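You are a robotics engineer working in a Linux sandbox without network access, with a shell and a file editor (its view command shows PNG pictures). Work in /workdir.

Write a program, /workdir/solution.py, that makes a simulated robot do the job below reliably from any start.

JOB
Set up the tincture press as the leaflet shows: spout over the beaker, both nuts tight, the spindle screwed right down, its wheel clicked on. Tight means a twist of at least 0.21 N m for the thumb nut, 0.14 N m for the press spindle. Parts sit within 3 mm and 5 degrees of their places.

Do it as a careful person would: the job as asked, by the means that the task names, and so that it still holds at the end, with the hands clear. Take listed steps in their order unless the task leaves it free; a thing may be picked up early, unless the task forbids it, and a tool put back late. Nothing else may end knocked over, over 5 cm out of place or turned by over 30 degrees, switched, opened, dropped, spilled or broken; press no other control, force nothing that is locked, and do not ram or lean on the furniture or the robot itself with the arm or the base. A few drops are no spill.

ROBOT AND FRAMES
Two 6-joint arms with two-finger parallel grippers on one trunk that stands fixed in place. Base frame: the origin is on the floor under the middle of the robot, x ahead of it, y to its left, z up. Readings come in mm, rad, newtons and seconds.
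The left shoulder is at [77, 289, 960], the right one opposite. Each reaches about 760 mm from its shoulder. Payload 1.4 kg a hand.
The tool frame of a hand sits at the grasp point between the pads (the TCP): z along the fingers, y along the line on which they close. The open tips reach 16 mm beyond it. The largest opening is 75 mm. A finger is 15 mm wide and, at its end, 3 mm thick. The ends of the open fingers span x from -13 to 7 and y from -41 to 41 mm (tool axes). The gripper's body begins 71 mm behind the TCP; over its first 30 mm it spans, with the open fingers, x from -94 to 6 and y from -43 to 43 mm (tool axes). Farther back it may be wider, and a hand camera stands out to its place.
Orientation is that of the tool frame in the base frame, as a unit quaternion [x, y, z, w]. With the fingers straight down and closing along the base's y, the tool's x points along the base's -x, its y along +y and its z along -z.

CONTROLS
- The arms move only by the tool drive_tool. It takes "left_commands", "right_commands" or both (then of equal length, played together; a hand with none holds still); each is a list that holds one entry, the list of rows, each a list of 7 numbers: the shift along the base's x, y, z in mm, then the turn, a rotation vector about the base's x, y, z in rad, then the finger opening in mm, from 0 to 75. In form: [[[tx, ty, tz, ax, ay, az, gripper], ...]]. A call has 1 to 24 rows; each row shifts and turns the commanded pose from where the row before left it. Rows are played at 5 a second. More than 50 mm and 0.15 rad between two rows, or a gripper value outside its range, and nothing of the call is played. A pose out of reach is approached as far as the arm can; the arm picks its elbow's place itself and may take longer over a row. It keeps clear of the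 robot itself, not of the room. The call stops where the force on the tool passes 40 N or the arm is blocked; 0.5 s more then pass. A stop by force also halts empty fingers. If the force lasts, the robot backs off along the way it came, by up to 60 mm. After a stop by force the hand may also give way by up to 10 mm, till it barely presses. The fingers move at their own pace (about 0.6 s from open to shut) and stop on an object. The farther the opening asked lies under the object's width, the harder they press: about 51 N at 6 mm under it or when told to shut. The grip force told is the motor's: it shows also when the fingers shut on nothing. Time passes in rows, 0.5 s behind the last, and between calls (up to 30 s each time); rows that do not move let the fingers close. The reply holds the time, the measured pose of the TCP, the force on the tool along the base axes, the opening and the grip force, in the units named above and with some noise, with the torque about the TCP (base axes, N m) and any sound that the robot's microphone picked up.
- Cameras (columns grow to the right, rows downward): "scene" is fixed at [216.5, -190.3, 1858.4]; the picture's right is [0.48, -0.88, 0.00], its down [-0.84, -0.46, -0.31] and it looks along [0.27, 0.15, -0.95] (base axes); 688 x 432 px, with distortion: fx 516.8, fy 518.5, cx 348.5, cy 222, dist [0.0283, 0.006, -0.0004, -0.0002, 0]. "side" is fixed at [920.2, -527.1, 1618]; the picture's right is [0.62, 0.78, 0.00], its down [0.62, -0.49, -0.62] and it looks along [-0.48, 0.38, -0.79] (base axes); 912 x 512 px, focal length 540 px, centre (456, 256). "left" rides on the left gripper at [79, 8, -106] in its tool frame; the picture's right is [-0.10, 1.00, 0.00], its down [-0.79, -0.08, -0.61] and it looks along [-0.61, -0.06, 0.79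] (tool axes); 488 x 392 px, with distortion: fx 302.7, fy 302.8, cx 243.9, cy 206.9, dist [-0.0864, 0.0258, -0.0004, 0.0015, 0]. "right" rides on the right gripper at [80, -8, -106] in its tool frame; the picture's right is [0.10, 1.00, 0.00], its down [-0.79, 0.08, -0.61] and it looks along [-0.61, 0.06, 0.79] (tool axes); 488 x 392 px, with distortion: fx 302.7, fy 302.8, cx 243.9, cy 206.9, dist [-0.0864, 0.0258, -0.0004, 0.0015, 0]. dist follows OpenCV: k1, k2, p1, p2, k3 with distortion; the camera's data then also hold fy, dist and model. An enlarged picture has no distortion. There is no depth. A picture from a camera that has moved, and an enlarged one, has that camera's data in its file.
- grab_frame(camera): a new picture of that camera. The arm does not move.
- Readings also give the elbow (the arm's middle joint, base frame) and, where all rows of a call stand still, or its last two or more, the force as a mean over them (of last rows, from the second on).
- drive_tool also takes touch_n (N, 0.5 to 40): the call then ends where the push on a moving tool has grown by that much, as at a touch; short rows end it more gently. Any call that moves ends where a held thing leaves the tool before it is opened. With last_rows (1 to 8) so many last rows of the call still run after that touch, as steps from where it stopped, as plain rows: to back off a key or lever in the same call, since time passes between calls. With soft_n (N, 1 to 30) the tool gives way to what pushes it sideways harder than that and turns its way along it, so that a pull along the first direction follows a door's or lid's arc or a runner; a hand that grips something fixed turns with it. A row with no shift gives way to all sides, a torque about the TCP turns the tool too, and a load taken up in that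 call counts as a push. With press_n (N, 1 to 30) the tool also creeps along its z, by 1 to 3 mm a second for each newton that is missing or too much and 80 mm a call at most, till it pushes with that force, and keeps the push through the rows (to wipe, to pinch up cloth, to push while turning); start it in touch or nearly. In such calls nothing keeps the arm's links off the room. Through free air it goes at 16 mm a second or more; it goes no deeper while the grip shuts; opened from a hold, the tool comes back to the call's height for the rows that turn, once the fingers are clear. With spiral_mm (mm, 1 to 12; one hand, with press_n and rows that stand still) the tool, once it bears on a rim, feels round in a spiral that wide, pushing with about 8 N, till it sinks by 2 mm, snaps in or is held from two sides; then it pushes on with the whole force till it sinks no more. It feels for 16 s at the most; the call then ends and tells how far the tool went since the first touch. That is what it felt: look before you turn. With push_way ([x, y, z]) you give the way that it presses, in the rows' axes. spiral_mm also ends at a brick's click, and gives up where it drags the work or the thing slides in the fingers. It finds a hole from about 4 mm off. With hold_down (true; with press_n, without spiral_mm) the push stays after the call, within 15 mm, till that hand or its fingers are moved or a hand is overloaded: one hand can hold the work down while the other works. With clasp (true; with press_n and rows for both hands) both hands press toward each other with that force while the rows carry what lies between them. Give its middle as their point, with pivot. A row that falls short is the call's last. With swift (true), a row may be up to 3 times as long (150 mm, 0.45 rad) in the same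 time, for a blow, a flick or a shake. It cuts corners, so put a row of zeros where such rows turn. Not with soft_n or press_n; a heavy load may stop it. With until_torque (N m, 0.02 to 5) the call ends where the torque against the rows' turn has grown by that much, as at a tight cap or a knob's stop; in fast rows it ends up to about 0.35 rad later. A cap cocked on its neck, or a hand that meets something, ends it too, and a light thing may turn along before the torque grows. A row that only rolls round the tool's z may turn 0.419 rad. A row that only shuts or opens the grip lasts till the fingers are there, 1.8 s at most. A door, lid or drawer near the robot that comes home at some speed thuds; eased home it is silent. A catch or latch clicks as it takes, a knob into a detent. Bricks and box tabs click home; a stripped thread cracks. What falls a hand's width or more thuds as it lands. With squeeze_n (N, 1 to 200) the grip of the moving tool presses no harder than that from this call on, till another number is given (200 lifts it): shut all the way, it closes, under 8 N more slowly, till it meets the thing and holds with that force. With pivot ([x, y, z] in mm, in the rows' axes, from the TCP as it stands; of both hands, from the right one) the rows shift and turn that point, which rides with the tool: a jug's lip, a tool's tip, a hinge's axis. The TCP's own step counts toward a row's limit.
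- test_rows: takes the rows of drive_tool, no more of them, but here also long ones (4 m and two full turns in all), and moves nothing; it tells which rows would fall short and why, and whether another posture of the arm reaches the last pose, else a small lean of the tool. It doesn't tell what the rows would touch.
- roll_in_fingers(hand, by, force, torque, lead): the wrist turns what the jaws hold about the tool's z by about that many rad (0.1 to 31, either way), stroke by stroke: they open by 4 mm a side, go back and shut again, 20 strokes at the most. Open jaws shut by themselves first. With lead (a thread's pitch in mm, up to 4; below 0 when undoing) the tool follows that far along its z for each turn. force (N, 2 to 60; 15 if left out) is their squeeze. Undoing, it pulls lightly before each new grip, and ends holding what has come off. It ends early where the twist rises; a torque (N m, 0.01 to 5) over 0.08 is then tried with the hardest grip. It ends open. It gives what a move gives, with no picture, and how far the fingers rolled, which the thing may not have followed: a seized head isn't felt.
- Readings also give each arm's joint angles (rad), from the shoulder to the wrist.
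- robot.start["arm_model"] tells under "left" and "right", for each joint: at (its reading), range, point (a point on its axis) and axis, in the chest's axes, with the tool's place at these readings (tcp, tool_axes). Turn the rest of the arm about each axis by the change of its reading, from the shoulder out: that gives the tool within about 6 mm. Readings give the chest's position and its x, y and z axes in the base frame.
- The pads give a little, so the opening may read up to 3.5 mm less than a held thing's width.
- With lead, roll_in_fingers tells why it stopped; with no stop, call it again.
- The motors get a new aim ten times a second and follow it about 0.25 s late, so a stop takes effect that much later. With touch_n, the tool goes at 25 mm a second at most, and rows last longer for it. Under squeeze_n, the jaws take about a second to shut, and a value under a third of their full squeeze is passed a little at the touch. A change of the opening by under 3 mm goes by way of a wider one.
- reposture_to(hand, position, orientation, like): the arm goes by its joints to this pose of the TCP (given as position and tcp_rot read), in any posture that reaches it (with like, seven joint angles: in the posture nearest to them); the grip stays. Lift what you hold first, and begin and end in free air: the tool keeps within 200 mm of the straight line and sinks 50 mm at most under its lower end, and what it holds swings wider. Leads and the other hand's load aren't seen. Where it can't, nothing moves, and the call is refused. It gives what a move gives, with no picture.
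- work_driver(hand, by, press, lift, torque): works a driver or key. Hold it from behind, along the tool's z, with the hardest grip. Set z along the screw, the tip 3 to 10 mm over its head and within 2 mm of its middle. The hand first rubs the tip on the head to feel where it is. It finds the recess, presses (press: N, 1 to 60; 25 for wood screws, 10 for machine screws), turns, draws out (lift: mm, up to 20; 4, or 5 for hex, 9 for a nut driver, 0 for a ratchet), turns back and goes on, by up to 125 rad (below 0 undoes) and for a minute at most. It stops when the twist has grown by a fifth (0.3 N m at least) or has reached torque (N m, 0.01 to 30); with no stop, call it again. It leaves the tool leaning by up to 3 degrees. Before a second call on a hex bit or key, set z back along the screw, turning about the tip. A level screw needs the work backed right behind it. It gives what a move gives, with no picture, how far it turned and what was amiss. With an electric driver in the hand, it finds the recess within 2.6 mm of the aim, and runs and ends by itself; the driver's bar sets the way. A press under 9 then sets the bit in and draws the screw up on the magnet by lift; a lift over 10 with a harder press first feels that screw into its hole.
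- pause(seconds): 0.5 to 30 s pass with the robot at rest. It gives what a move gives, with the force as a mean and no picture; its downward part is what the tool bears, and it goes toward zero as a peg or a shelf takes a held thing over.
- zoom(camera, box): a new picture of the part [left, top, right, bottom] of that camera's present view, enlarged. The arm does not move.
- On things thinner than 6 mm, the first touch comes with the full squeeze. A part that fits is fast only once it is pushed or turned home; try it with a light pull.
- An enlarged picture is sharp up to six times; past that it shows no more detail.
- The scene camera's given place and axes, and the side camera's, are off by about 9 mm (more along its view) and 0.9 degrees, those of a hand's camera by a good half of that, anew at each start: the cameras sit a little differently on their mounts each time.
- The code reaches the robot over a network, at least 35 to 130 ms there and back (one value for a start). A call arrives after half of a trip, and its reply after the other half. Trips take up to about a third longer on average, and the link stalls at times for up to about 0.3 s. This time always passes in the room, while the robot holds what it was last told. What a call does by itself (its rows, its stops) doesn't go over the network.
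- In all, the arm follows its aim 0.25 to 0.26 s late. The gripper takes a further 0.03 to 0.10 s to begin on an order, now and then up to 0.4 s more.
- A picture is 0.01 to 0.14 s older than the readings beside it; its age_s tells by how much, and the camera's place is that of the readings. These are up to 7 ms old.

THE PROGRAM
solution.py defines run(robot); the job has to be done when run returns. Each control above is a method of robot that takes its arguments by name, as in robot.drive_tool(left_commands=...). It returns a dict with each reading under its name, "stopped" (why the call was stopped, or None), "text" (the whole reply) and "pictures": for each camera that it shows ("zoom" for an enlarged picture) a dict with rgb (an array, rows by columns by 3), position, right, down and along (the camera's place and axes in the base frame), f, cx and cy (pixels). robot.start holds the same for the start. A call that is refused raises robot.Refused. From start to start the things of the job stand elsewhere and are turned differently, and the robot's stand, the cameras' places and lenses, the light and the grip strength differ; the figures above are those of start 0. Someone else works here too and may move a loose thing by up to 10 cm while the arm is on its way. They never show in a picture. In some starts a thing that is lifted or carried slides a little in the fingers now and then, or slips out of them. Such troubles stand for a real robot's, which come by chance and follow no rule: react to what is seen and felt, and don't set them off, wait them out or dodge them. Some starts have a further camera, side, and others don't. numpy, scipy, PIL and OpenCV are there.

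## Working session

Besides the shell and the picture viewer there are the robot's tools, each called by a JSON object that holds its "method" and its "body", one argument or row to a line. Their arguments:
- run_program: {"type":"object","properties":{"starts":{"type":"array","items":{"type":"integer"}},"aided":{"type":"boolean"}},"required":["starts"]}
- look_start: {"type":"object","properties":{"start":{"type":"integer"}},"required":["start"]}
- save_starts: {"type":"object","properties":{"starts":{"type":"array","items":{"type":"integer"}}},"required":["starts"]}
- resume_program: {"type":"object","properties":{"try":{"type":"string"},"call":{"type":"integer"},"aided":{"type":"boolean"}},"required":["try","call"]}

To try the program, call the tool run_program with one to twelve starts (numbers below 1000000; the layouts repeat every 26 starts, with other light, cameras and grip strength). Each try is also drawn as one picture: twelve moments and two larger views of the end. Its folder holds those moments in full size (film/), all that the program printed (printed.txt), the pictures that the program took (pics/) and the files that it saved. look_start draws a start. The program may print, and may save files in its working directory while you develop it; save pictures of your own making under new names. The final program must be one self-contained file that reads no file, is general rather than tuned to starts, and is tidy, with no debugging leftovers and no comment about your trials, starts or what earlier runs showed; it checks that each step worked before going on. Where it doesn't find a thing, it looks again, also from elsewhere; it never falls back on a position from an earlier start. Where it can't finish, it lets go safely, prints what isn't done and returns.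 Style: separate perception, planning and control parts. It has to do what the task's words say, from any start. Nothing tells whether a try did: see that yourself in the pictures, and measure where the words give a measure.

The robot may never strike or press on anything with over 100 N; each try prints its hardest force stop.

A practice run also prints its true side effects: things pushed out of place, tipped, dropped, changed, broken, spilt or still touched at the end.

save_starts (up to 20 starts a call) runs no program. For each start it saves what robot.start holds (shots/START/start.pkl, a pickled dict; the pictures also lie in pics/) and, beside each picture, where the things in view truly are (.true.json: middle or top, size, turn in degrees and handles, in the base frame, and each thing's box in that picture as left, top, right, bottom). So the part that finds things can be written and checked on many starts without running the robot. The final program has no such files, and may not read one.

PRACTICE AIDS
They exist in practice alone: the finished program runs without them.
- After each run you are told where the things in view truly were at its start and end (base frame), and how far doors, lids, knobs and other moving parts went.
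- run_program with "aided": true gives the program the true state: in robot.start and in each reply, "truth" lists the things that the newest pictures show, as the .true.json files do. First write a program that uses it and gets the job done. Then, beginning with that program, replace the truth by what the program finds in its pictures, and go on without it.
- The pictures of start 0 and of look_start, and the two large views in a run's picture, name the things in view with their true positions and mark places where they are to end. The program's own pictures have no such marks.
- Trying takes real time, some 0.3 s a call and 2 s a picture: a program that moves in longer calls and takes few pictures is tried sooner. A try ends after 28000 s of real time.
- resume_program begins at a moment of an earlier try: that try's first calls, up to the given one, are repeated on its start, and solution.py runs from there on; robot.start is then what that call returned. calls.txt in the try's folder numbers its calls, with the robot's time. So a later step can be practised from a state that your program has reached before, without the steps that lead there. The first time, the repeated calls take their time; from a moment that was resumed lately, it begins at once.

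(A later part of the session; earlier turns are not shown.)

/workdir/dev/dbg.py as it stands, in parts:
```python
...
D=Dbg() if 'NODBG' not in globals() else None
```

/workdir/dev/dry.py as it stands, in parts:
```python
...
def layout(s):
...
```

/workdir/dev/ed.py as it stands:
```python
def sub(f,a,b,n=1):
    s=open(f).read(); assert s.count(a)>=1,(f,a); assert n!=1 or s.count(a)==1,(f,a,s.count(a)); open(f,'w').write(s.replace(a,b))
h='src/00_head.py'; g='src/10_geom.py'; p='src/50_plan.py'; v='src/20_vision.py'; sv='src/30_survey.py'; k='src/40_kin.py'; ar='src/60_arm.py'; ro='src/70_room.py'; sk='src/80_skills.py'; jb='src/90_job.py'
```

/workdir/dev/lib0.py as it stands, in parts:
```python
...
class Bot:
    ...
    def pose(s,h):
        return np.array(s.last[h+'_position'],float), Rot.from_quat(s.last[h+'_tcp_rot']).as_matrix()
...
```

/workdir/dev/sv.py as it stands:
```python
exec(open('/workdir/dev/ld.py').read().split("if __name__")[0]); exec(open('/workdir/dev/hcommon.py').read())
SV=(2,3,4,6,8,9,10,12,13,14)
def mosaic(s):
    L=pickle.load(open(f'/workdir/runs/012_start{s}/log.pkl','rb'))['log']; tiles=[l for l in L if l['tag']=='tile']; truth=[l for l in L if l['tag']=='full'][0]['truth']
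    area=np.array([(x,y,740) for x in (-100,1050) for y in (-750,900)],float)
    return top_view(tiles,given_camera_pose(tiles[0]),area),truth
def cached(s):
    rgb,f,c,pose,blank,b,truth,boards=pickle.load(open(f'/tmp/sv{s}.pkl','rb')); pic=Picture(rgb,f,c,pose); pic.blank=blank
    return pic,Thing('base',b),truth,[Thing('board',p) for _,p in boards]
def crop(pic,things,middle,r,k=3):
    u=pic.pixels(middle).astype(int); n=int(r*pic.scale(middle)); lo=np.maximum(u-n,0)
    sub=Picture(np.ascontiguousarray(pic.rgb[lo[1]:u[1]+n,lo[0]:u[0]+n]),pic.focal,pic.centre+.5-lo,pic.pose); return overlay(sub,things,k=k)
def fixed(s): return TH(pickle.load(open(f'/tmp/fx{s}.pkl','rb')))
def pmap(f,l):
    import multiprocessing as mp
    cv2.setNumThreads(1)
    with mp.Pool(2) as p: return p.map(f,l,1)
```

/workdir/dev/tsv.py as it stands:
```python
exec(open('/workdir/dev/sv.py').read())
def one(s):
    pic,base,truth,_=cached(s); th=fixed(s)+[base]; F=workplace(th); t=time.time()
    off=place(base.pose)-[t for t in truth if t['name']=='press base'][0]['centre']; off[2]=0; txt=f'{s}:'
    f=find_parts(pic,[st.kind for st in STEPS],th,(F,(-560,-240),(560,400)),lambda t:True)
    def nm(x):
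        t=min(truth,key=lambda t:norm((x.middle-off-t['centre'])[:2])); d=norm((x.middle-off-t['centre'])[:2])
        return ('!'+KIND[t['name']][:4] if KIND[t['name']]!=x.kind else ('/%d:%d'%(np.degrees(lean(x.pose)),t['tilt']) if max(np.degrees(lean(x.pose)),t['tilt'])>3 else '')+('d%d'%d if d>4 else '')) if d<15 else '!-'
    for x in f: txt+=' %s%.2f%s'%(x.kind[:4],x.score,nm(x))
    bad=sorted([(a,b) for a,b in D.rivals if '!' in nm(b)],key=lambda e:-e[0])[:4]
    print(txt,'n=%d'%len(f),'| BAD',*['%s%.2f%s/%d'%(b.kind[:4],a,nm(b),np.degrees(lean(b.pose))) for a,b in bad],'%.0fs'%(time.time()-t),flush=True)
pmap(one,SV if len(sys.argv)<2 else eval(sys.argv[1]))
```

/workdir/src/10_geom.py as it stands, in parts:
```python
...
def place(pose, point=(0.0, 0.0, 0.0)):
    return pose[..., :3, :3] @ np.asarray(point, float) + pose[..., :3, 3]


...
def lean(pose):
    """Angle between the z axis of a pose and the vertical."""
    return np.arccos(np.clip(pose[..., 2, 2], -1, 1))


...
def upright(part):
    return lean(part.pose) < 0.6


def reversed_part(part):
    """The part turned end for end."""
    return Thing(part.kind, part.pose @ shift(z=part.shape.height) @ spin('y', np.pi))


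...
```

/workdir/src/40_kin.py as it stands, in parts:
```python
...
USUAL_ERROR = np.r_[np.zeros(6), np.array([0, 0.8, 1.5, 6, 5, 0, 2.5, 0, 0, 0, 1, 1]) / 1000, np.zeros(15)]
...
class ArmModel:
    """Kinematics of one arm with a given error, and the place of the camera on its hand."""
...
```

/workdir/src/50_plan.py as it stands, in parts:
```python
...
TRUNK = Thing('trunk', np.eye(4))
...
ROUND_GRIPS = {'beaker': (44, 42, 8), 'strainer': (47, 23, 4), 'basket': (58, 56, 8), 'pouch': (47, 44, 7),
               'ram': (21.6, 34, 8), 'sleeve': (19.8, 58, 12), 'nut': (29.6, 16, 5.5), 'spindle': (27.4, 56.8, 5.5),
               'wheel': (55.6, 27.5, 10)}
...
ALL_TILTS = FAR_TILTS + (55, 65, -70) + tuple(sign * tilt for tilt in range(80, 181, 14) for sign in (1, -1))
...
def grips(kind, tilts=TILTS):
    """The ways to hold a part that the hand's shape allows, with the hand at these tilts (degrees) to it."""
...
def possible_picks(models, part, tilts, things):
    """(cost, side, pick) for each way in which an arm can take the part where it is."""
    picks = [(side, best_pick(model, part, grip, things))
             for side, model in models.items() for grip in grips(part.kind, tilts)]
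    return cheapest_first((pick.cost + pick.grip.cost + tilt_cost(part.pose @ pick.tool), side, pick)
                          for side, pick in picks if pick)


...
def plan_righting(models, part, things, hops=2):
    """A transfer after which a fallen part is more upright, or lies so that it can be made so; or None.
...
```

```bash
cd /workdir; cat src/60_arm.py src/70_room.py
```

```text
# ======================================================================================
# Control: the arms and the cameras
# ======================================================================================

FRICTION_LAG = np.array([4.5, 13, 8, 6.5, 6.5, 5.5]) / 1000
STICK_SLIP = np.array([2, 2.5, 3.5, 3.5, 2.5, 2]) / 1000
AIM_DOUBT = np.diag([0.012] * 3 + [3.0] * 3) ** 2
ROWS_A_CALL = 24


class Rig:
    """The robot with its two arms; every reply's readings are passed on to them."""

    def __init__(self, robot):
        self.robot = robot
        self.arms = {side: Arm(self, side, robot.start) for side in ('left', 'right')}

    def call(self, name, **arguments):
        try:
            reply = getattr(self.robot, name)(**arguments)
        except self.robot.Refused as refusal:
            raise Setback(f'{name} was refused: {refusal}') from None
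        D.call(name, arguments, reply) #DBG
        for arm in self.arms.values():
            if f'{arm.side}_position' in reply:
                arm.note(reply)
        return reply

    def lens(self, camera, pose):
        """A camera's whole view from a pose, good for its geometry only."""
        data = self.robot.start['pictures'][camera]
        return Picture(data['rgb'], data['f'], (data['cx'], data['cy']), pose)

    def zoom(self, camera, pixel, magnification):
        """An enlarged picture round a pixel of the camera's whole view."""
        size = np.array(self.robot.start['pictures'][camera]['rgb'].shape[1::-1])
        half = size / 2 / np.clip(magnification, 1, 6)
        middle = np.clip(pixel, half, size - half)
        box = [int(round(v)) for v in (*(middle - half), *(middle + half))]
        return self.call('zoom', camera=camera, box=box)['pictures']['zoom']


class Arm:
    """Moves one arm to true poses, making up for its calibrated errors and for the friction in its joints.

    load is the part that the hand holds, posed in tool axes, and grip the way in which it is held.
    """

    def __init__(self, rig, side, start):
        self.rig, self.side = rig, side
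        self.nominal = ArmModel(side, 0 * USUAL_ERROR)
        self.model = ArmModel(side, USUAL_ERROR)
        self.read, self.slack, self.way = None, np.zeros(6), np.zeros(6)
        self.note(start)
        self.aim, self.aim_doubt = self.read.copy(), AIM_DOUBT / 4
        self.opening = 75.0
        self.load = self.grip = None
        self.model.mount = inverse(self.nominal.tool(self.read)) @ given_camera_pose(start['pictures'][side])

    def note(self, reply):
        read = np.array(reply[f'{self.side}_joint angles'], float)[[0, 1, 3, 4, 5, 6]]
        slope = self.nominal.jacobian(read)[3:]
        read += slope.T @ np.linalg.solve(slope @ slope.T + 150 ** 2 * np.eye(3),
                                          reply[f'{self.side}_position'] - place(self.nominal.tool(read)))
        if self.read is not None:
            self.slack = np.clip(self.slack + (read - self.read) / np.maximum(self.model.error[PLAY], 1e-3), -1, 1)
        self.read = read
        self.torques = self.model.load(read + self.model.error[OFFSET])
        self.width = reply[f'{self.side}_gripper_width']
        self.force = np.array(reply[f'{self.side}_contact_force'])
        self.moment = np.array(reply[f'{self.side}_moment'])

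    @property
    def q(self):
        return self.read + self.model.bias(self.torques, self.slack)

    @property
    def tool(self):
        return self.model.tool(self.q)

    @property
    def held(self):
        """The load, posed in the base frame."""
        return Thing(self.load.kind, self.tool @ self.load.pose)

    def steps(self, waypoints, pace):
        """True joint angles for each row: pace mm a row at most, easing in and out."""
        corners = np.vstack([self.q, waypoints])
        marks = np.r_[0, np.cumsum(sweep(corners[1:], corners[:-1]))]
        rows = []
        for a, b, start, stop in zip(corners, corners[1:], marks, marks[1:]):
            fine = self.model.tool(a + (b - a) * np.linspace(0, 1, 5)[:, None])
            change = as_vector(inverse(fine[:-1]) @ fine[1:])
            size = 4 * max(norm(change[:, 3:], axis=1).max(), 325 * norm(change[:, :3], axis=1).max(), 1e-3)
            done = 0.0
            while done < 1:
                here = start + done * (stop - start)
                left = marks[-1] - here
                done = min(1.0, done + min(pace, 12 + here, 4 + 0.55 * left) / size)
                rows.append(a + (b - a) * done)
        return np.array(rows)

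    def follow(self, waypoints, pace=40.0):
        self.run(self.steps(waypoints, pace))

    def run(self, postures, **options):
        """Goes through true joint angles, a row for each, leading each moving joint by what friction holds it back."""
        way, mark, aims = np.zeros(6), self.q, []
        for q in postures:
            moving = abs(q - mark) > 0.002
            way, mark = np.where(moving, np.sign(q - mark), way), np.where(moving, q, mark)
            read = q - self.model.bias(self.model.load(q), np.where(way != 0, way, self.slack))
            aims.append(np.where(way != 0, read + FRICTION_LAG * way, self.read))
        self.way = way
        return self.command(aims, **options)

    def lose_aim(self):
        """After a stop the motors aim at about where the arm is."""
        self.aim, self.aim_doubt = self.read.copy(), AIM_DOUBT

    def check_aim(self):
        """Corrects the supposed aim by how far the joints trail it after a run through free air."""
        to_joints, went = inverse(self.nominal.jacobian(self.aim)), self.way != 0
        slope, surprise = to_joints[went], (self.read + FRICTION_LAG * self.way - self.aim)[went]
        gain = self.aim_doubt @ slope.T @ inverse(slope @ self.aim_doubt @ slope.T + 0.004 ** 2 * np.eye(len(slope)))
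        D.aim(self, to_joints @ gain @ surprise) #DBG
        self.aim = self.aim + to_joints @ gain @ surprise
        self.aim_doubt = self.aim_doubt - gain @ slope @ self.aim_doubt + AIM_DOUBT / 300

    def command(self, aims, **options):
        """Sends the motors' aims. Returns False if a torque that was asked for ended the motion early."""
        if not np.isfinite(aims).all():
            raise Setback(f'the {self.side} arm does not reach')
        aims = np.clip(aims, JOINT_RANGE[0] + 0.004, JOINT_RANGE[1] - 0.004)
        tools = self.nominal.tool(np.array([self.aim, *aims]))
        turns = Rotation.from_matrix(tools[1:, :3, :3] @ np.swapaxes(tools[:-1, :3, :3], 1, 2)).as_rotvec()
        rows = np.c_[np.diff(tools[:, :3, 3], axis=0), turns, np.full(len(turns), self.opening)]
        sizes = np.maximum(norm(rows[:, :3], axis=1) / 49.9, norm(turns, axis=1) / 0.1499)
        parts = np.ceil(sizes / (3 if options.get('swift') else 1) + 1e-9).astype(int)
        rows[:, :6] /= parts[:, None]
        rows = np.repeat(rows, parts, axis=0)
        for part in np.array_split(rows, np.ceil(len(rows) / ROWS_A_CALL)):
            reply = self.drive(part.tolist(), **options)
            trouble = reply['stopped'] or ('a pose was out of reach' if 'out of reach' in reply['text'] else None)
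            if trouble:
                D.p('TROUBLE', D.brief(reply)) #DBG
                self.lose_aim()
                if 'until_torque' in options and 'torque' in trouble:
                    return False
                raise Blocked(f'the {self.side} arm was stopped: {trouble}')
        self.aim = np.array(aims[-1])
        D.track(self) #DBG
        return True

    def drive(self, rows, **options):
        reply = self.rig.call('drive_tool', **{f'{self.side}_commands': [rows]}, **options)
        if self.load and 'left the tool' in (reply['stopped'] or ''):
            kind, self.load = self.load.kind, None
            self.lose_aim()
            raise Setback(f'the {kind} has slipped out of the fingers')
        return reply

    def line(self, goal):
        """Joint angles along the straight way to a tool pose."""
        change = as_vector(inverse(self.tool) @ goal)
        q = self.model.joints(between(self.tool, goal, 1 + int(max(norm(change[3:]) / 12, norm(change[:3]) / 0.1))))
        if self.model.room(q).min() < 0:
            raise Setback(f'the {self.side} arm does not reach')
        return q

    def move(self, goal, pace=15.0):
        self.follow(self.line(goal), pace)

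    def back_off(self):
        """Draws the hand back from what lies between its fingers."""
        for back in (35 * UP, -40 * self.tool[:3, 2], 22 * UP):
            goal = shift(*back) @ self.tool
            if self.model.room(self.model.joints(goal[None]))[0] > 0.02:
                return self.move(goal)

    def wiggle(self, goal, middle, radius, twist):
        """Circles sideways round a pose and twists about the vertical through middle, to help a part in."""
        beat = np.arange(1, ROWS_A_CALL + 1)
        size, angle = abs(np.sin(np.pi * beat / ROWS_A_CALL)) ** 0.7, beat * 2 * np.pi / 7
        twists = shift(*middle) @ spin('z', twist * size * np.sin(beat * 2 * np.pi / 5)) @ shift(*-middle)
        self.run(self.model.joints(shift(radius * size * np.cos(angle), radius * size * np.sin(angle)) @ twists @ goal))

    def press(self, force, **options):
        """Pushes straight down with a force; returns the reply's text."""
        reply = self.drive([[0.0] * 6 + [self.opening]] * 12, press_n=force, push_way=[0, 0, -1], **options)
        self.lose_aim()
        return reply['text']

    def error(self, goal, point, q=None):
        """Turn and shift (base axes) from the tool to a pose, taken at a point that rides with the tool."""
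        tool = self.model.tool(self.q if q is None else q)
        turn = Rotation.from_matrix(goal[:3, :3] @ np.swapaxes(tool[..., :3, :3], -1, -2)).as_rotvec()
        return np.concatenate([turn, place(goal, point) - place(tool, point)], -1)

    def fine_step(self, goal, point, weights):
        """Joint steps toward a pose. A joint that moves at all stops a little at random, so few are moved."""
        error = self.error(goal, point) * weights
        slope = (error - self.error(goal, point, self.q + 1e-4 * np.eye(6)) * weights).T / 1e-4
        scatter = (slope ** 2).sum(0)
        best = np.inf, None
        for chosen in map(np.array, itertools.product((False, True), repeat=6)):
            step = np.zeros(6)
            columns = slope[:, chosen]
            step[chosen] = np.linalg.solve(columns.T @ columns + np.diag(0.004 * scatter[chosen]), columns.T @ error)
            cost = ((error - slope @ step) ** 2).sum() + (scatter * chosen * STICK_SLIP ** 2).sum()
            best = min(best, (cost, tuple(step)))
        return np.array(best[1])

    def settle(self, goal, point, weights, within, tries=6):
        """Nudges the tool till its weighted error is small, asking less each time; a joint that sticks is pushed harder."""
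        extra = np.zeros(6)
        for count in range(tries):
            D.p('   settle', self.error(goal, point) * [1e3, 1e3, 1e3, 1, 1, 1], norm(self.error(goal, point) * weights)) #DBG
            step = self.fine_step(goal, point, weights)
            if norm(self.error(goal, point) * weights) < within * (1 + count / 3) or not step.any():
                break
            way, before = np.sign(step), self.read
            extra *= extra * way >= 0
            step += self.model.error[PLAY] * (way - self.slack) * abs(way)
            aim = before + step + FRICTION_LAG * way * np.minimum(0.7 + abs(step) / 0.02, 1) + extra * abs(way)
            self.command(np.linspace(self.aim, aim, 3)[1:])
            extra += 0.0035 * way * ((self.read - before) * way < 0.3 * abs(step))

    def shoulder_step(self, q, point, drop):
        """The step of the shoulder joint alone that lowers a point of the tool by drop."""
        step = np.array([0, 1.0, 0, 0, 0, 0])
        slope = (place(self.model.tool(q), point) - place(self.model.tool(q + 1e-3 * step), point))[2] / 1e-3
        return step * drop / slope

    def sink(self, point, drop):
        """Lowers the tool by the shoulder alone: with the other joints at rest, it strays least."""
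        step = self.shoulder_step(self.q, point, drop)
        first = self.read + FRICTION_LAG * np.sign(step) / 2
        self.command(np.linspace(first, self.read + step + FRICTION_LAG * np.sign(step), 5))

    def relax(self):
        """Takes the push off whatever the hand touches."""
        self.command([self.read])

    def set_fingers(self, opening, **options):
        self.opening = float(np.clip(opening, 0, 75))
        self.drive([[0.0] * 6 + [self.opening]], **options)

    def picture(self, point, radius):
        """A picture of the hand's camera that holds a ball round the point."""
        mount = self.model.mount
        whole = self.rig.lens(self.side, self.tool @ mount)
        data = self.rig.zoom(self.side, whole.pixels(point), whole.size[1] / 2 / (radius * whole.scale(point)))
        return Picture(data['rgb'], data['f'], (data['cx'], data['cy']), self.tool @ mount, mount, self.width)


# ======================================================================================
# Control: getting about and looking round
# ======================================================================================

PARKED = np.array([-2.2, -0.2, 1.65, 1.4, np.pi / 2, 0.0])
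AHEAD = np.array([0.0, -0.2, 1.65, 1.4, np.pi / 2, 0.0])
WHOLE_TABLE = np.array([(x, y, TABLE) for x in (-100, 1050) for y in (-800, 900)])
SEARCH_LOW, SEARCH_HIGH = (-560, -240), (560, 400)
MM = np.array([1e3, 1e3, 1e3, 1, 1, 1]) #DBG


class Room:
    """What is known of the things on the table, and the means to keep that up to date.

    press holds the base and the parts that are in their places; placed is a part that has been let go on
    the press but is not yet known to be right.
    """

    def __init__(self, robot):
        self.rig = Rig(robot)
        self.arms = self.rig.arms
        self.cameras = {name: given_camera_pose(robot.start['pictures'][name])
                        for name in ('scene', 'side') if name in robot.start['pictures']}
        self.aligned = set()
        self.things, self.press, self.placed = [], [], None
        self.sightings, self.stands, self.false_finds = [], [], []
        self.vain_searches = 0

    @property
    def models(self):
        return {side: arm.model for side, arm in self.arms.items()}

    @property
    def base(self):
        return self.press[0]

    @property
    def loose(self):
        return [thing for thing in self.things if thing.kind in RESTS and thing not in (*self.press, self.placed)]

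    def missing(self):
        """The kinds of the parts whose places are not known."""
        return list((Counter(step.kind for step in STEPS) - Counter(thing.kind for thing in self.things)).elements())

    def others(self, *left_out):
        return [thing for thing in self.things if thing not in left_out]

    def obstacles(self, *left_out):
        return self.others(*left_out) + [TRUNK]

    # ---- getting about

    def travel(self, arm, goal, opening=None, margin=22.0):
        """Takes the arm, with what it holds, round all things to the joint angles goal."""
        things = self.obstacles()
        arm.opening = arm.opening if opening is None else opening
        width = arm.width if arm.load else max(arm.opening, arm.width)
        if not np.isfinite(goal).all() or arm_clearance(arm.model, goal, things, arm.opening) < -3:
            raise Setback(f'the {arm.side} arm has no room where it is to go')
        path = plan_path(arm.model, arm.q, goal, lambda q: arm_clearance(arm.model, q, things, width, arm.load), margin)
        arm.follow(path, 32.0 if arm.load else 45.0)
        if not arm.load:
            arm.check_aim()

    def swing(self, arm, posture=PARKED):
        """Brings the arm to a resting posture; parked, it is out of the other's way and out of the cameras' views."""
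        for last_try in (False, False, True):
            try:
                if abs(arm.q - posture).max() > 0.2:
                    self.travel(arm, posture, margin=35.0)
                return
            except Setback:
                if last_try:
                    raise
                arm.back_off()

    def use(self, side):
        self.swing(self.arms['left' if side == 'right' else 'right'])
        return self.arms[side]

    # ---- looking round

    def look(self, camera, pose, area):
        """A view from above on the points of area, joined from enlarged pictures, with the robot left blank."""
        whole = self.rig.lens(camera, pose)
        pixels = whole.pixels(area)
        low, high = np.clip([pixels.min(0) - 10, pixels.max(0) + 10], 0, whole.size)
        counts = np.ceil((high - low + 1) / whole.size * 0.9 * TOP_VIEW_SCALE / whole.scale(area.mean(0))).astype(int)
        magnification = 0.93 * (whole.size * counts / (high - low + 1)).min()
        tiles = [self.rig.zoom(camera, low + (high - low) * (np.array(tile) + 0.5) / counts, magnification)
                 for tile in np.ndindex(*counts)]
        picture = top_view(tiles, pose, area)
        for hull in TRUNK_HULLS + [hull for arm in self.arms.values() for hull in arm.model.hulls(arm.q, arm.width)]:
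            picture.blank_out(hull)
        return picture

    def fixed_views(self, area):
        """(camera, picture) for the fixed cameras, with the arms first aside and then ahead."""
        for posture, camera in itertools.product((PARKED, AHEAD), self.cameras):
            for arm in self.arms.values():
                self.swing(arm, posture)
            yield camera, self.look(camera, self.cameras[camera], area)

    def views(self):
        """(picture, part of the table) for views of the workplace from ever other places, at last from the hands."""
        frame = workplace(self.things)
        corners = apply(frame, box_corners((*SEARCH_LOW, 0), (*SEARCH_HIGH, 70)))
        for camera, picture in self.fixed_views(corners):
            if camera not in self.aligned:
                self.move_camera(camera, picture, align_camera(picture, self.others(*self.loose)))
            yield picture, (frame, SEARCH_LOW, SEARCH_HIGH)
        for spot in grid(np.eye(4), SEARCH_LOW, SEARCH_HIGH, 300):
            view = plan_view(self.models, place(frame, spot), self.obstacles())
            if view:
                arm, low, high = self.use(view[0]), spot[:2] - 180, spot[:2] + 180
                self.travel(arm, view[1], 75, margin=40)
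                corners = apply(frame, box_corners((*low, 0), (*high, 0)))
                yield self.look(arm.side, arm.tool @ arm.model.mount, corners), (frame, low, high)

    def move_camera(self, camera, picture, move):
        D.p('camera', camera, as_vector(inverse(picture.pose) @ move @ picture.pose) * MM) #DBG
        picture.move_camera(move)
        self.cameras[camera] = move @ self.cameras[camera]
        self.aligned.add(camera)

    def plausible(self, part):
        """Whether a find is within reach, and has not twice turned out to be nothing."""
        reach = min(norm((part.middle - place(model.root))[:2]) for model in self.models.values())
        return reach < 780 and sum(other.kind == part.kind and norm(other.middle - part.middle) < 15
                                   for other in self.false_finds) < 2

    def add_parts(self, picture, area):
        found = find_parts(picture, self.missing(), self.things, area, self.plausible)
        D.found(self, picture, found) #DBG
        self.things += found

    def survey(self):
        """The first look: finds the base, the boards, the leaflet and such parts as are in sight."""
        for camera, picture in self.fixed_views(WHOLE_TABLE):
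            try:
                base, move = find_base(picture)
                self.move_camera(camera, picture, move)
                fixed = find_boards(picture, base)
            except Setback:
                self.aligned.clear()
                continue
            frame = workplace(fixed)
            self.things, self.press = [base, *fixed, find_leaflet(picture, frame)[1]], [base]
            return self.add_parts(picture, (frame, SEARCH_LOW, SEARCH_HIGH))
        raise Setback('the base and the boards are not in sight')

    def search(self, press_moved=False):
        """Checks that the known things are still there, and looks for the missing parts till all are found."""
        for count, (picture, area) in enumerate(self.views()):
            if count == 0:
                self.check_parts(picture)
                self.check_press(picture, press_moved)
            if self.missing():
                self.add_parts(picture, area)
            if not self.missing():
                self.vain_searches = 0
                return
        self.vain_searches += 1
        self.false_finds.clear()

    def check_parts(self, picture):
        for part in self.loose:
            if picture.sees(part) and not self.perched(part):
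                score, thing = locate(picture, part, self.others(part), 10)
                score += likeness(picture, thing, self.things)
                D.p('check', part.kind, score, thing.middle - part.middle) #DBG
                if score < 0.33:
                    self.things.remove(part)

    def check_press(self, picture, press_moved):
        """If the press has moved, it is measured anew by both hands."""
        group = self.press + [self.placed] * bool(self.placed)
        move, score = refind(picture, self.press, 130, 0.8)
        change = as_vector(inverse(self.base.pose) @ move @ self.base.pose)
        D.p('check press', score, change * MM, D.pic('press', picture.halved, moved(group, move))) #DBG
        if score > 0.3 and (press_moved or norm(change[3:]) > 8 or abs(change[2]) > 0.05):
            self.shift_press(move)
            self.add_stand()
            for side in self.arms:
                self.sight_base_from_views(side, 2)

    def perched(self, part):
        """Whether a part lies on the press and not on the table."""
        return part.middle[2] - place(rest(part, self.things), part.shape.middle)[2] > 9

    # ---- calibration

    def add_stand(self):
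        self.stands.append((*place(self.base.pose)[:2], heading(self.base.pose)))

    def shift_press(self, move):
        for thing in self.press + [self.placed] * bool(self.placed):
            thing.pose = move @ thing.pose

    def calibrate_mount(self, arm):
        """Measures where the hand's camera sits, from pictures of the fingers; tells whether that worked."""
        pictures, openings = [], []
        for opening in (30, 75):
            arm.set_fingers(opening)
            picture = arm.picture(place(arm.tool), 45)
            picture.pose, picture.mount = arm.model.mount, None
            pictures.append(picture)
            openings.append(arm.width)
        mount, score = measure_mount(pictures, openings)
        D.p('mount', arm.side, score, as_vector(inverse(arm.model.mount) @ mount) * MM) #DBG
        if score > 0.45:
            arm.model.mount = mount
        return score > 0.45

    def sight_base(self, arm):
        """Measures the base with the hand's camera and calibrates anew; tells whether the base was found."""
        reach = (70, 40, 25)[min(2, sum(sighting[0] == arm.side for sighting in self.sightings))]
        picture = arm.picture(place(self.base.pose @ SIGHT_POINT), 110 + reach)
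        hiders = self.others(*self.press)
        found = moved(self.press, slide_search(picture, self.press, reach, hiders)[0])
        move, score = fit([picture], found, found[0].pose @ SIGHT_POINT, [0.1] * 3 + [20] * 3, hiders,
                          (8, 6, 6, 4, 4, 2.5, 1.5, 1.2))
        D.p('sight', arm.side, score, as_vector(inverse(self.base.pose) @ move @ found[0].pose) * MM, D.pic('sight', picture, moved(found, move), hiders)) #DBG
        if score < 0.3:
            return False
        seen = inverse(picture.pose) @ move @ found[0].pose
        self.sightings.append((arm.side, len(self.stands) - 1, arm.read, arm.torques, arm.slack, seen))
        models, stands = calibrate(self.models, self.sightings, self.stands)
        for side, model in models.items():
            self.arms[side].model = model
        self.shift_press(on_table(*stands[-1]) @ inverse(self.base.pose))
        return True

    def sight_base_from_views(self, side, count):
        """Looks at the base from so many places, and from spare ones where that fails; returns how often it worked."""
        arm, seen = self.use(side), 0
        views = plan_base_views(arm.model, self.base.pose, self.obstacles(), count + 4)
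        views, spares = views[:count], views[count:]
        while views:
            view = views.pop(int(sweep(np.array(views), arm.q).argmin()))
            with suppress(Setback):
                self.travel(arm, view, 75, margin=40)
                seen += self.sight_base(arm)
            if spares and seen + len(views) < count:
                views.append(spares.pop(0))
        return seen

    def calibrate_arms(self):
        """Calibrates both arms on the base, and carries the correction of its place over to all that was seen."""
        self.add_stand()
        supposed = self.base.pose
        for side, arm in self.arms.items():
            for posture in (arm.q, AHEAD, PARKED):
                self.swing(arm, posture)
                if self.calibrate_mount(arm):
                    break
            if self.sight_base_from_views(side, 7) < 4:
                raise Setback(f'the {side} camera does not find the base')
            D.p('cal', side, np.round(arm.model.error * np.r_[[1e3] * 18, MM, MM, 1, 1, 1], 1).tolist(), place(self.base.pose), np.degrees(heading(self.base.pose))) #DBG
        move = self.base.pose @ inverse(supposed)
        for thing in self.others(self.base):
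            thing.pose = move @ thing.pose
        for camera in self.aligned:
            self.cameras[camera] = move @ self.cameras[camera]
```

```bash
cd /workdir; cat dev/dry.py | head -80; cat dev/lg.sh; cat dev/build.py
```

```text
exec(open('/workdir/dev/sv.py').read())
def layout(s):
    T=layout_truth(s) if s!=10 else layout_truth(s)+[dict(name='basket parts board',centre=[0,0,0],yaw=0,tilt=0)]; th=from_truth(T); tl=[t for t in T if KIND.get(t['name'])]
    parts=[x for x in th if x.kind in RESTS]
    if s==10: th=[x for x in th if x.kind!='board']; tl=[t for t in tl if KIND[t['name']]!='board']; th+=fixed(10); tl+=[dict(tilt=0)]*len(fixed(10))
    for x,t in zip(th,tl):
        if x.kind=='leaflet': x.pose=x.pose@spin('z',np.pi*(x.pose[:3,1]@place(x.pose)<0))
        if x.kind=='board': x.pose=x.pose@spin('z',np.pi*(x.pose[:3,1]@place(x.pose)<0))
    for x,t in zip(th,tl):
        if x.kind in RESTS and t['tilt']>60: x.pose=shift(*t['centre'][:2],t['foot_top_z'][0])@resting_poses(x.kind,np.pi/2,spin('z',np.radians([LY])))[0]; x.pose=rest(x,[y for y in th if y.kind=='board'],False)
        elif x.kind in RESTS and t['tilt']>3: x.pose=rest(x,[y for y in th if y.kind=='board'])
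    return th,parts
LY=40
def one(s):
    t0=time.time(); th,parts=layout(s); base=[x for x in th if x.kind=='base'][0]; txt=f'{s}: n={len(parts)} '
    models={k:ArmModel(k,USUAL_ERROR) for k in ('left','right')}
    obst=lambda *o:[x for x in th if x not in o]+[TRUNK]
    def put(part,way): part.pose=way.end; part.pose=rest(part,th)
    txt+='awk %.1f '%awkwardness(models,base.pose)
    for _ in range(3):
      if awkwardness(models,base.pose)>2.5:
        pull=plan_pull(models,base,obst(),parts)
        if not pull: txt+='NOPULL '; break
        txt+='pull %s %s tilt%d blk %s '%(pull.side,pull.way[:2].round(),np.degrees(np.pi-lean(pull.tool)),[b.kind for b in pull.blockers])
        for b in pull.blockers:
            fin=cheapest_first((g.cost+tilt_cost(g.tools[0]),k,g) for k in models for g in grips(b.kind))
            ghosts=lambda spots:np.min([norm(np.maximum(abs(apply(inverse(p),spots)[:,:2])-[88,69],0),axis=1) for p in pull.poses],0)>b.shape.spread+45
            way=plan_regrasp(models,b,fin,obst(b),ghosts)
            if way: put(b,way)
            else: txt+='NOCLEAR '
        base.pose=pull.poses[8]; txt+='-> %.1f (%ds) '%(awkwardness(models,base.pose),time.time()-t0)
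    for st in STEPS:
        c=[p for p in parts if p.kind==st.kind]
        if not c: txt+='|?'+st.kind; th.append(Thing(st.kind,base.pose@st.seat)); continue
        part=c[0]; parts.remove(part); seat=base.pose@st.seat; txt+='|'+st.kind[:4]
        for _ in range(5):
            fin=finishing_grips(models,st,seat,obst(part))
            if not fin: txt+=' NOFIN'; break
            if not upright(part):
                way=plan_righting(models,part,obst(part)); txt+=' right'
                if not way: txt+=' NONE'; break
                txt+='%d'%np.degrees(lean(way.end)); put(part,way); continue
            d=cheapest_pick(models,part,fin,obst(part))
            if d:
                txt+=' %s%d c%d'%(d[1][0],np.degrees(np.arctan2(-d[2].grip.tools[0,0,2],-d[2].grip.tools[0,2,2])).round(),d[0])
                if st.torque: txt+=' s%d'%np.degrees(put_at(models[d[1]],st,seat,d[2].grip.tools[0],d[2].grip.width,obst(part))[2])
                break
            way=plan_regrasp(models,part,fin,obst(part)); txt+=' re'
            if not way: txt+=' NONE'; pickle.dump(([(x.kind,x.pose) for x in obst(part)],part.kind,part.pose,seat,STEPS.index(st)),open(f'/tmp/none{s}{part.kind}.pkl','wb')); break
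            put(part,way)
        part.pose=seat
    print(txt,'%ds'%(time.time()-t0),flush=True)
if __name__=='__main__': pmap(one,range(16) if len(sys.argv)<2 else eval(sys.argv[1]))
#!/bin/bash
# compact log: settle lines folded.  lg.sh RUN FROMCALL TOCALL [width]
f=/workdir/runs/$1/log.txt
awk -v a=${2:-0} -v b=${3:-999999} '{ if (substr($0,1,1)=="[") n=substr($1,2)+0; if (n<a||n>b) next; if ($0 ~ /settle/) { s = s " " $NF } else { if (s!="") print "      settle" s; s=""; print } } END { if (s!="") print "      settle" s }' $f | sed -E 's/ +/ /g; s/\[ /[/g; s/ r[0-9]+\]/]/; s/ \]/]/g' | cut -c1-${4:-200}
import sys,glob,re
final='--final' in sys.argv
src=''.join(open(f).read() for f in sorted(glob.glob('/workdir/src/*.py')))
if final:
    src=''.join(l for l in src.splitlines(True) if '#DBG' not in l).rstrip('\n')+'\n'
else:
    src+='\n'+open('/workdir/dev/dbg.py').read()
    for a in sys.argv[1:]: src+='\n'+(open(a).read() if a.endswith('.py') else a+'\n')
open('/workdir/solution.py','w').write(src); compile(src,'solution.py','exec'); print(len(src.splitlines()),'lines')
```

```bash
cd /workdir; export OMP_NUM_THREADS=1; cat > /tmp/t1.py <<'E'
import sys
sys.argv=['x']
src=open('/workdir/dev/dry.py').read().replace("if __name__=='__main__'","if 0")
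exec(src)
th,parts=layout(13); models={k:ArmModel(k,USUAL_ERROR) for k in ('left','right')}
part=[p for p in parts if not upright(p)][0]
obst=[x for x in th if x is not part]+[TRUNK]
print(part.middle, part.pose[:3,2])
for depth in (12,9,7):
  for se in (1.0,):
    ROUND_GRIPS['sleeve']=(19.8,58,depth); grips.cache_clear()
    t=time.time()
    print(depth,len(grips('sleeve',ALL_TILTS)),[len(possible_picks(models,v,ALL_TILTS,obst)) for v in (part,reversed_part(part))])
    w=plan_righting(models,part,obst); print(w and (w.side,np.degrees(lean(w.end)),place(w.end)),time.time()-t)
E
python3 /tmp/t1.py
```

```text
[ 569.  -116.   749.9] [0.77 0.64 0.  ]
12 28 [0, 0]
None 3.784397602081299
9 28 [3, 4]
('right', np.float64(0.0), array([ 434.53, -251.73,  748.  ])) 6.1912102699279785
7 28 [3, 4]
('right', np.float64(0.0), array([ 434.53, -251.73,  748.  ])) 6.051609992980957
```

```bash
cd /workdir; export OMP_NUM_THREADS=1; python3 - <<'E'
exec(open('/workdir/dev/ed.py').read())
sub(p,"'sleeve': (19.8, 58, 12)","'sleeve': (19.8, 54, 9)")
E
python3 dev/build.py dev/hcommon.py dev/h8.py; timeout 500 python3 dev/dry.py "[13,8]"
```

```text
2780 lines
8: n=13 awk 6.9 pull right [-42.  42.] tilt62 blk [] -> 0.2 (4s) |beak l0 c2|stra l0 c6|pan l-30 c9|bask l0 c2|pouc l0 c6|ram l12 c5|slee l-15 c5|slee r-30 c5|bar re l-15 c7|nut l-30 c13 s157|nut l-30 c12 s180|spin r-30 c17 s74|whee r-30 c6 12s
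13: n=13 awk 32.7 pull left [-135.   36.] tilt62 blk ['ram'] -> 0.0 (5s) |beak l0 c3|stra l0 c6|pan l0 c12|bask l0 c2|pouc l0 c6|ram l0 c4|slee r-15 c5|slee right0 r-30 c5|bar r12 c7|nut l0 c9 s180|nut l-30 c13 s165|spin r-30 c10 s135|whee r24 c5 16s
```

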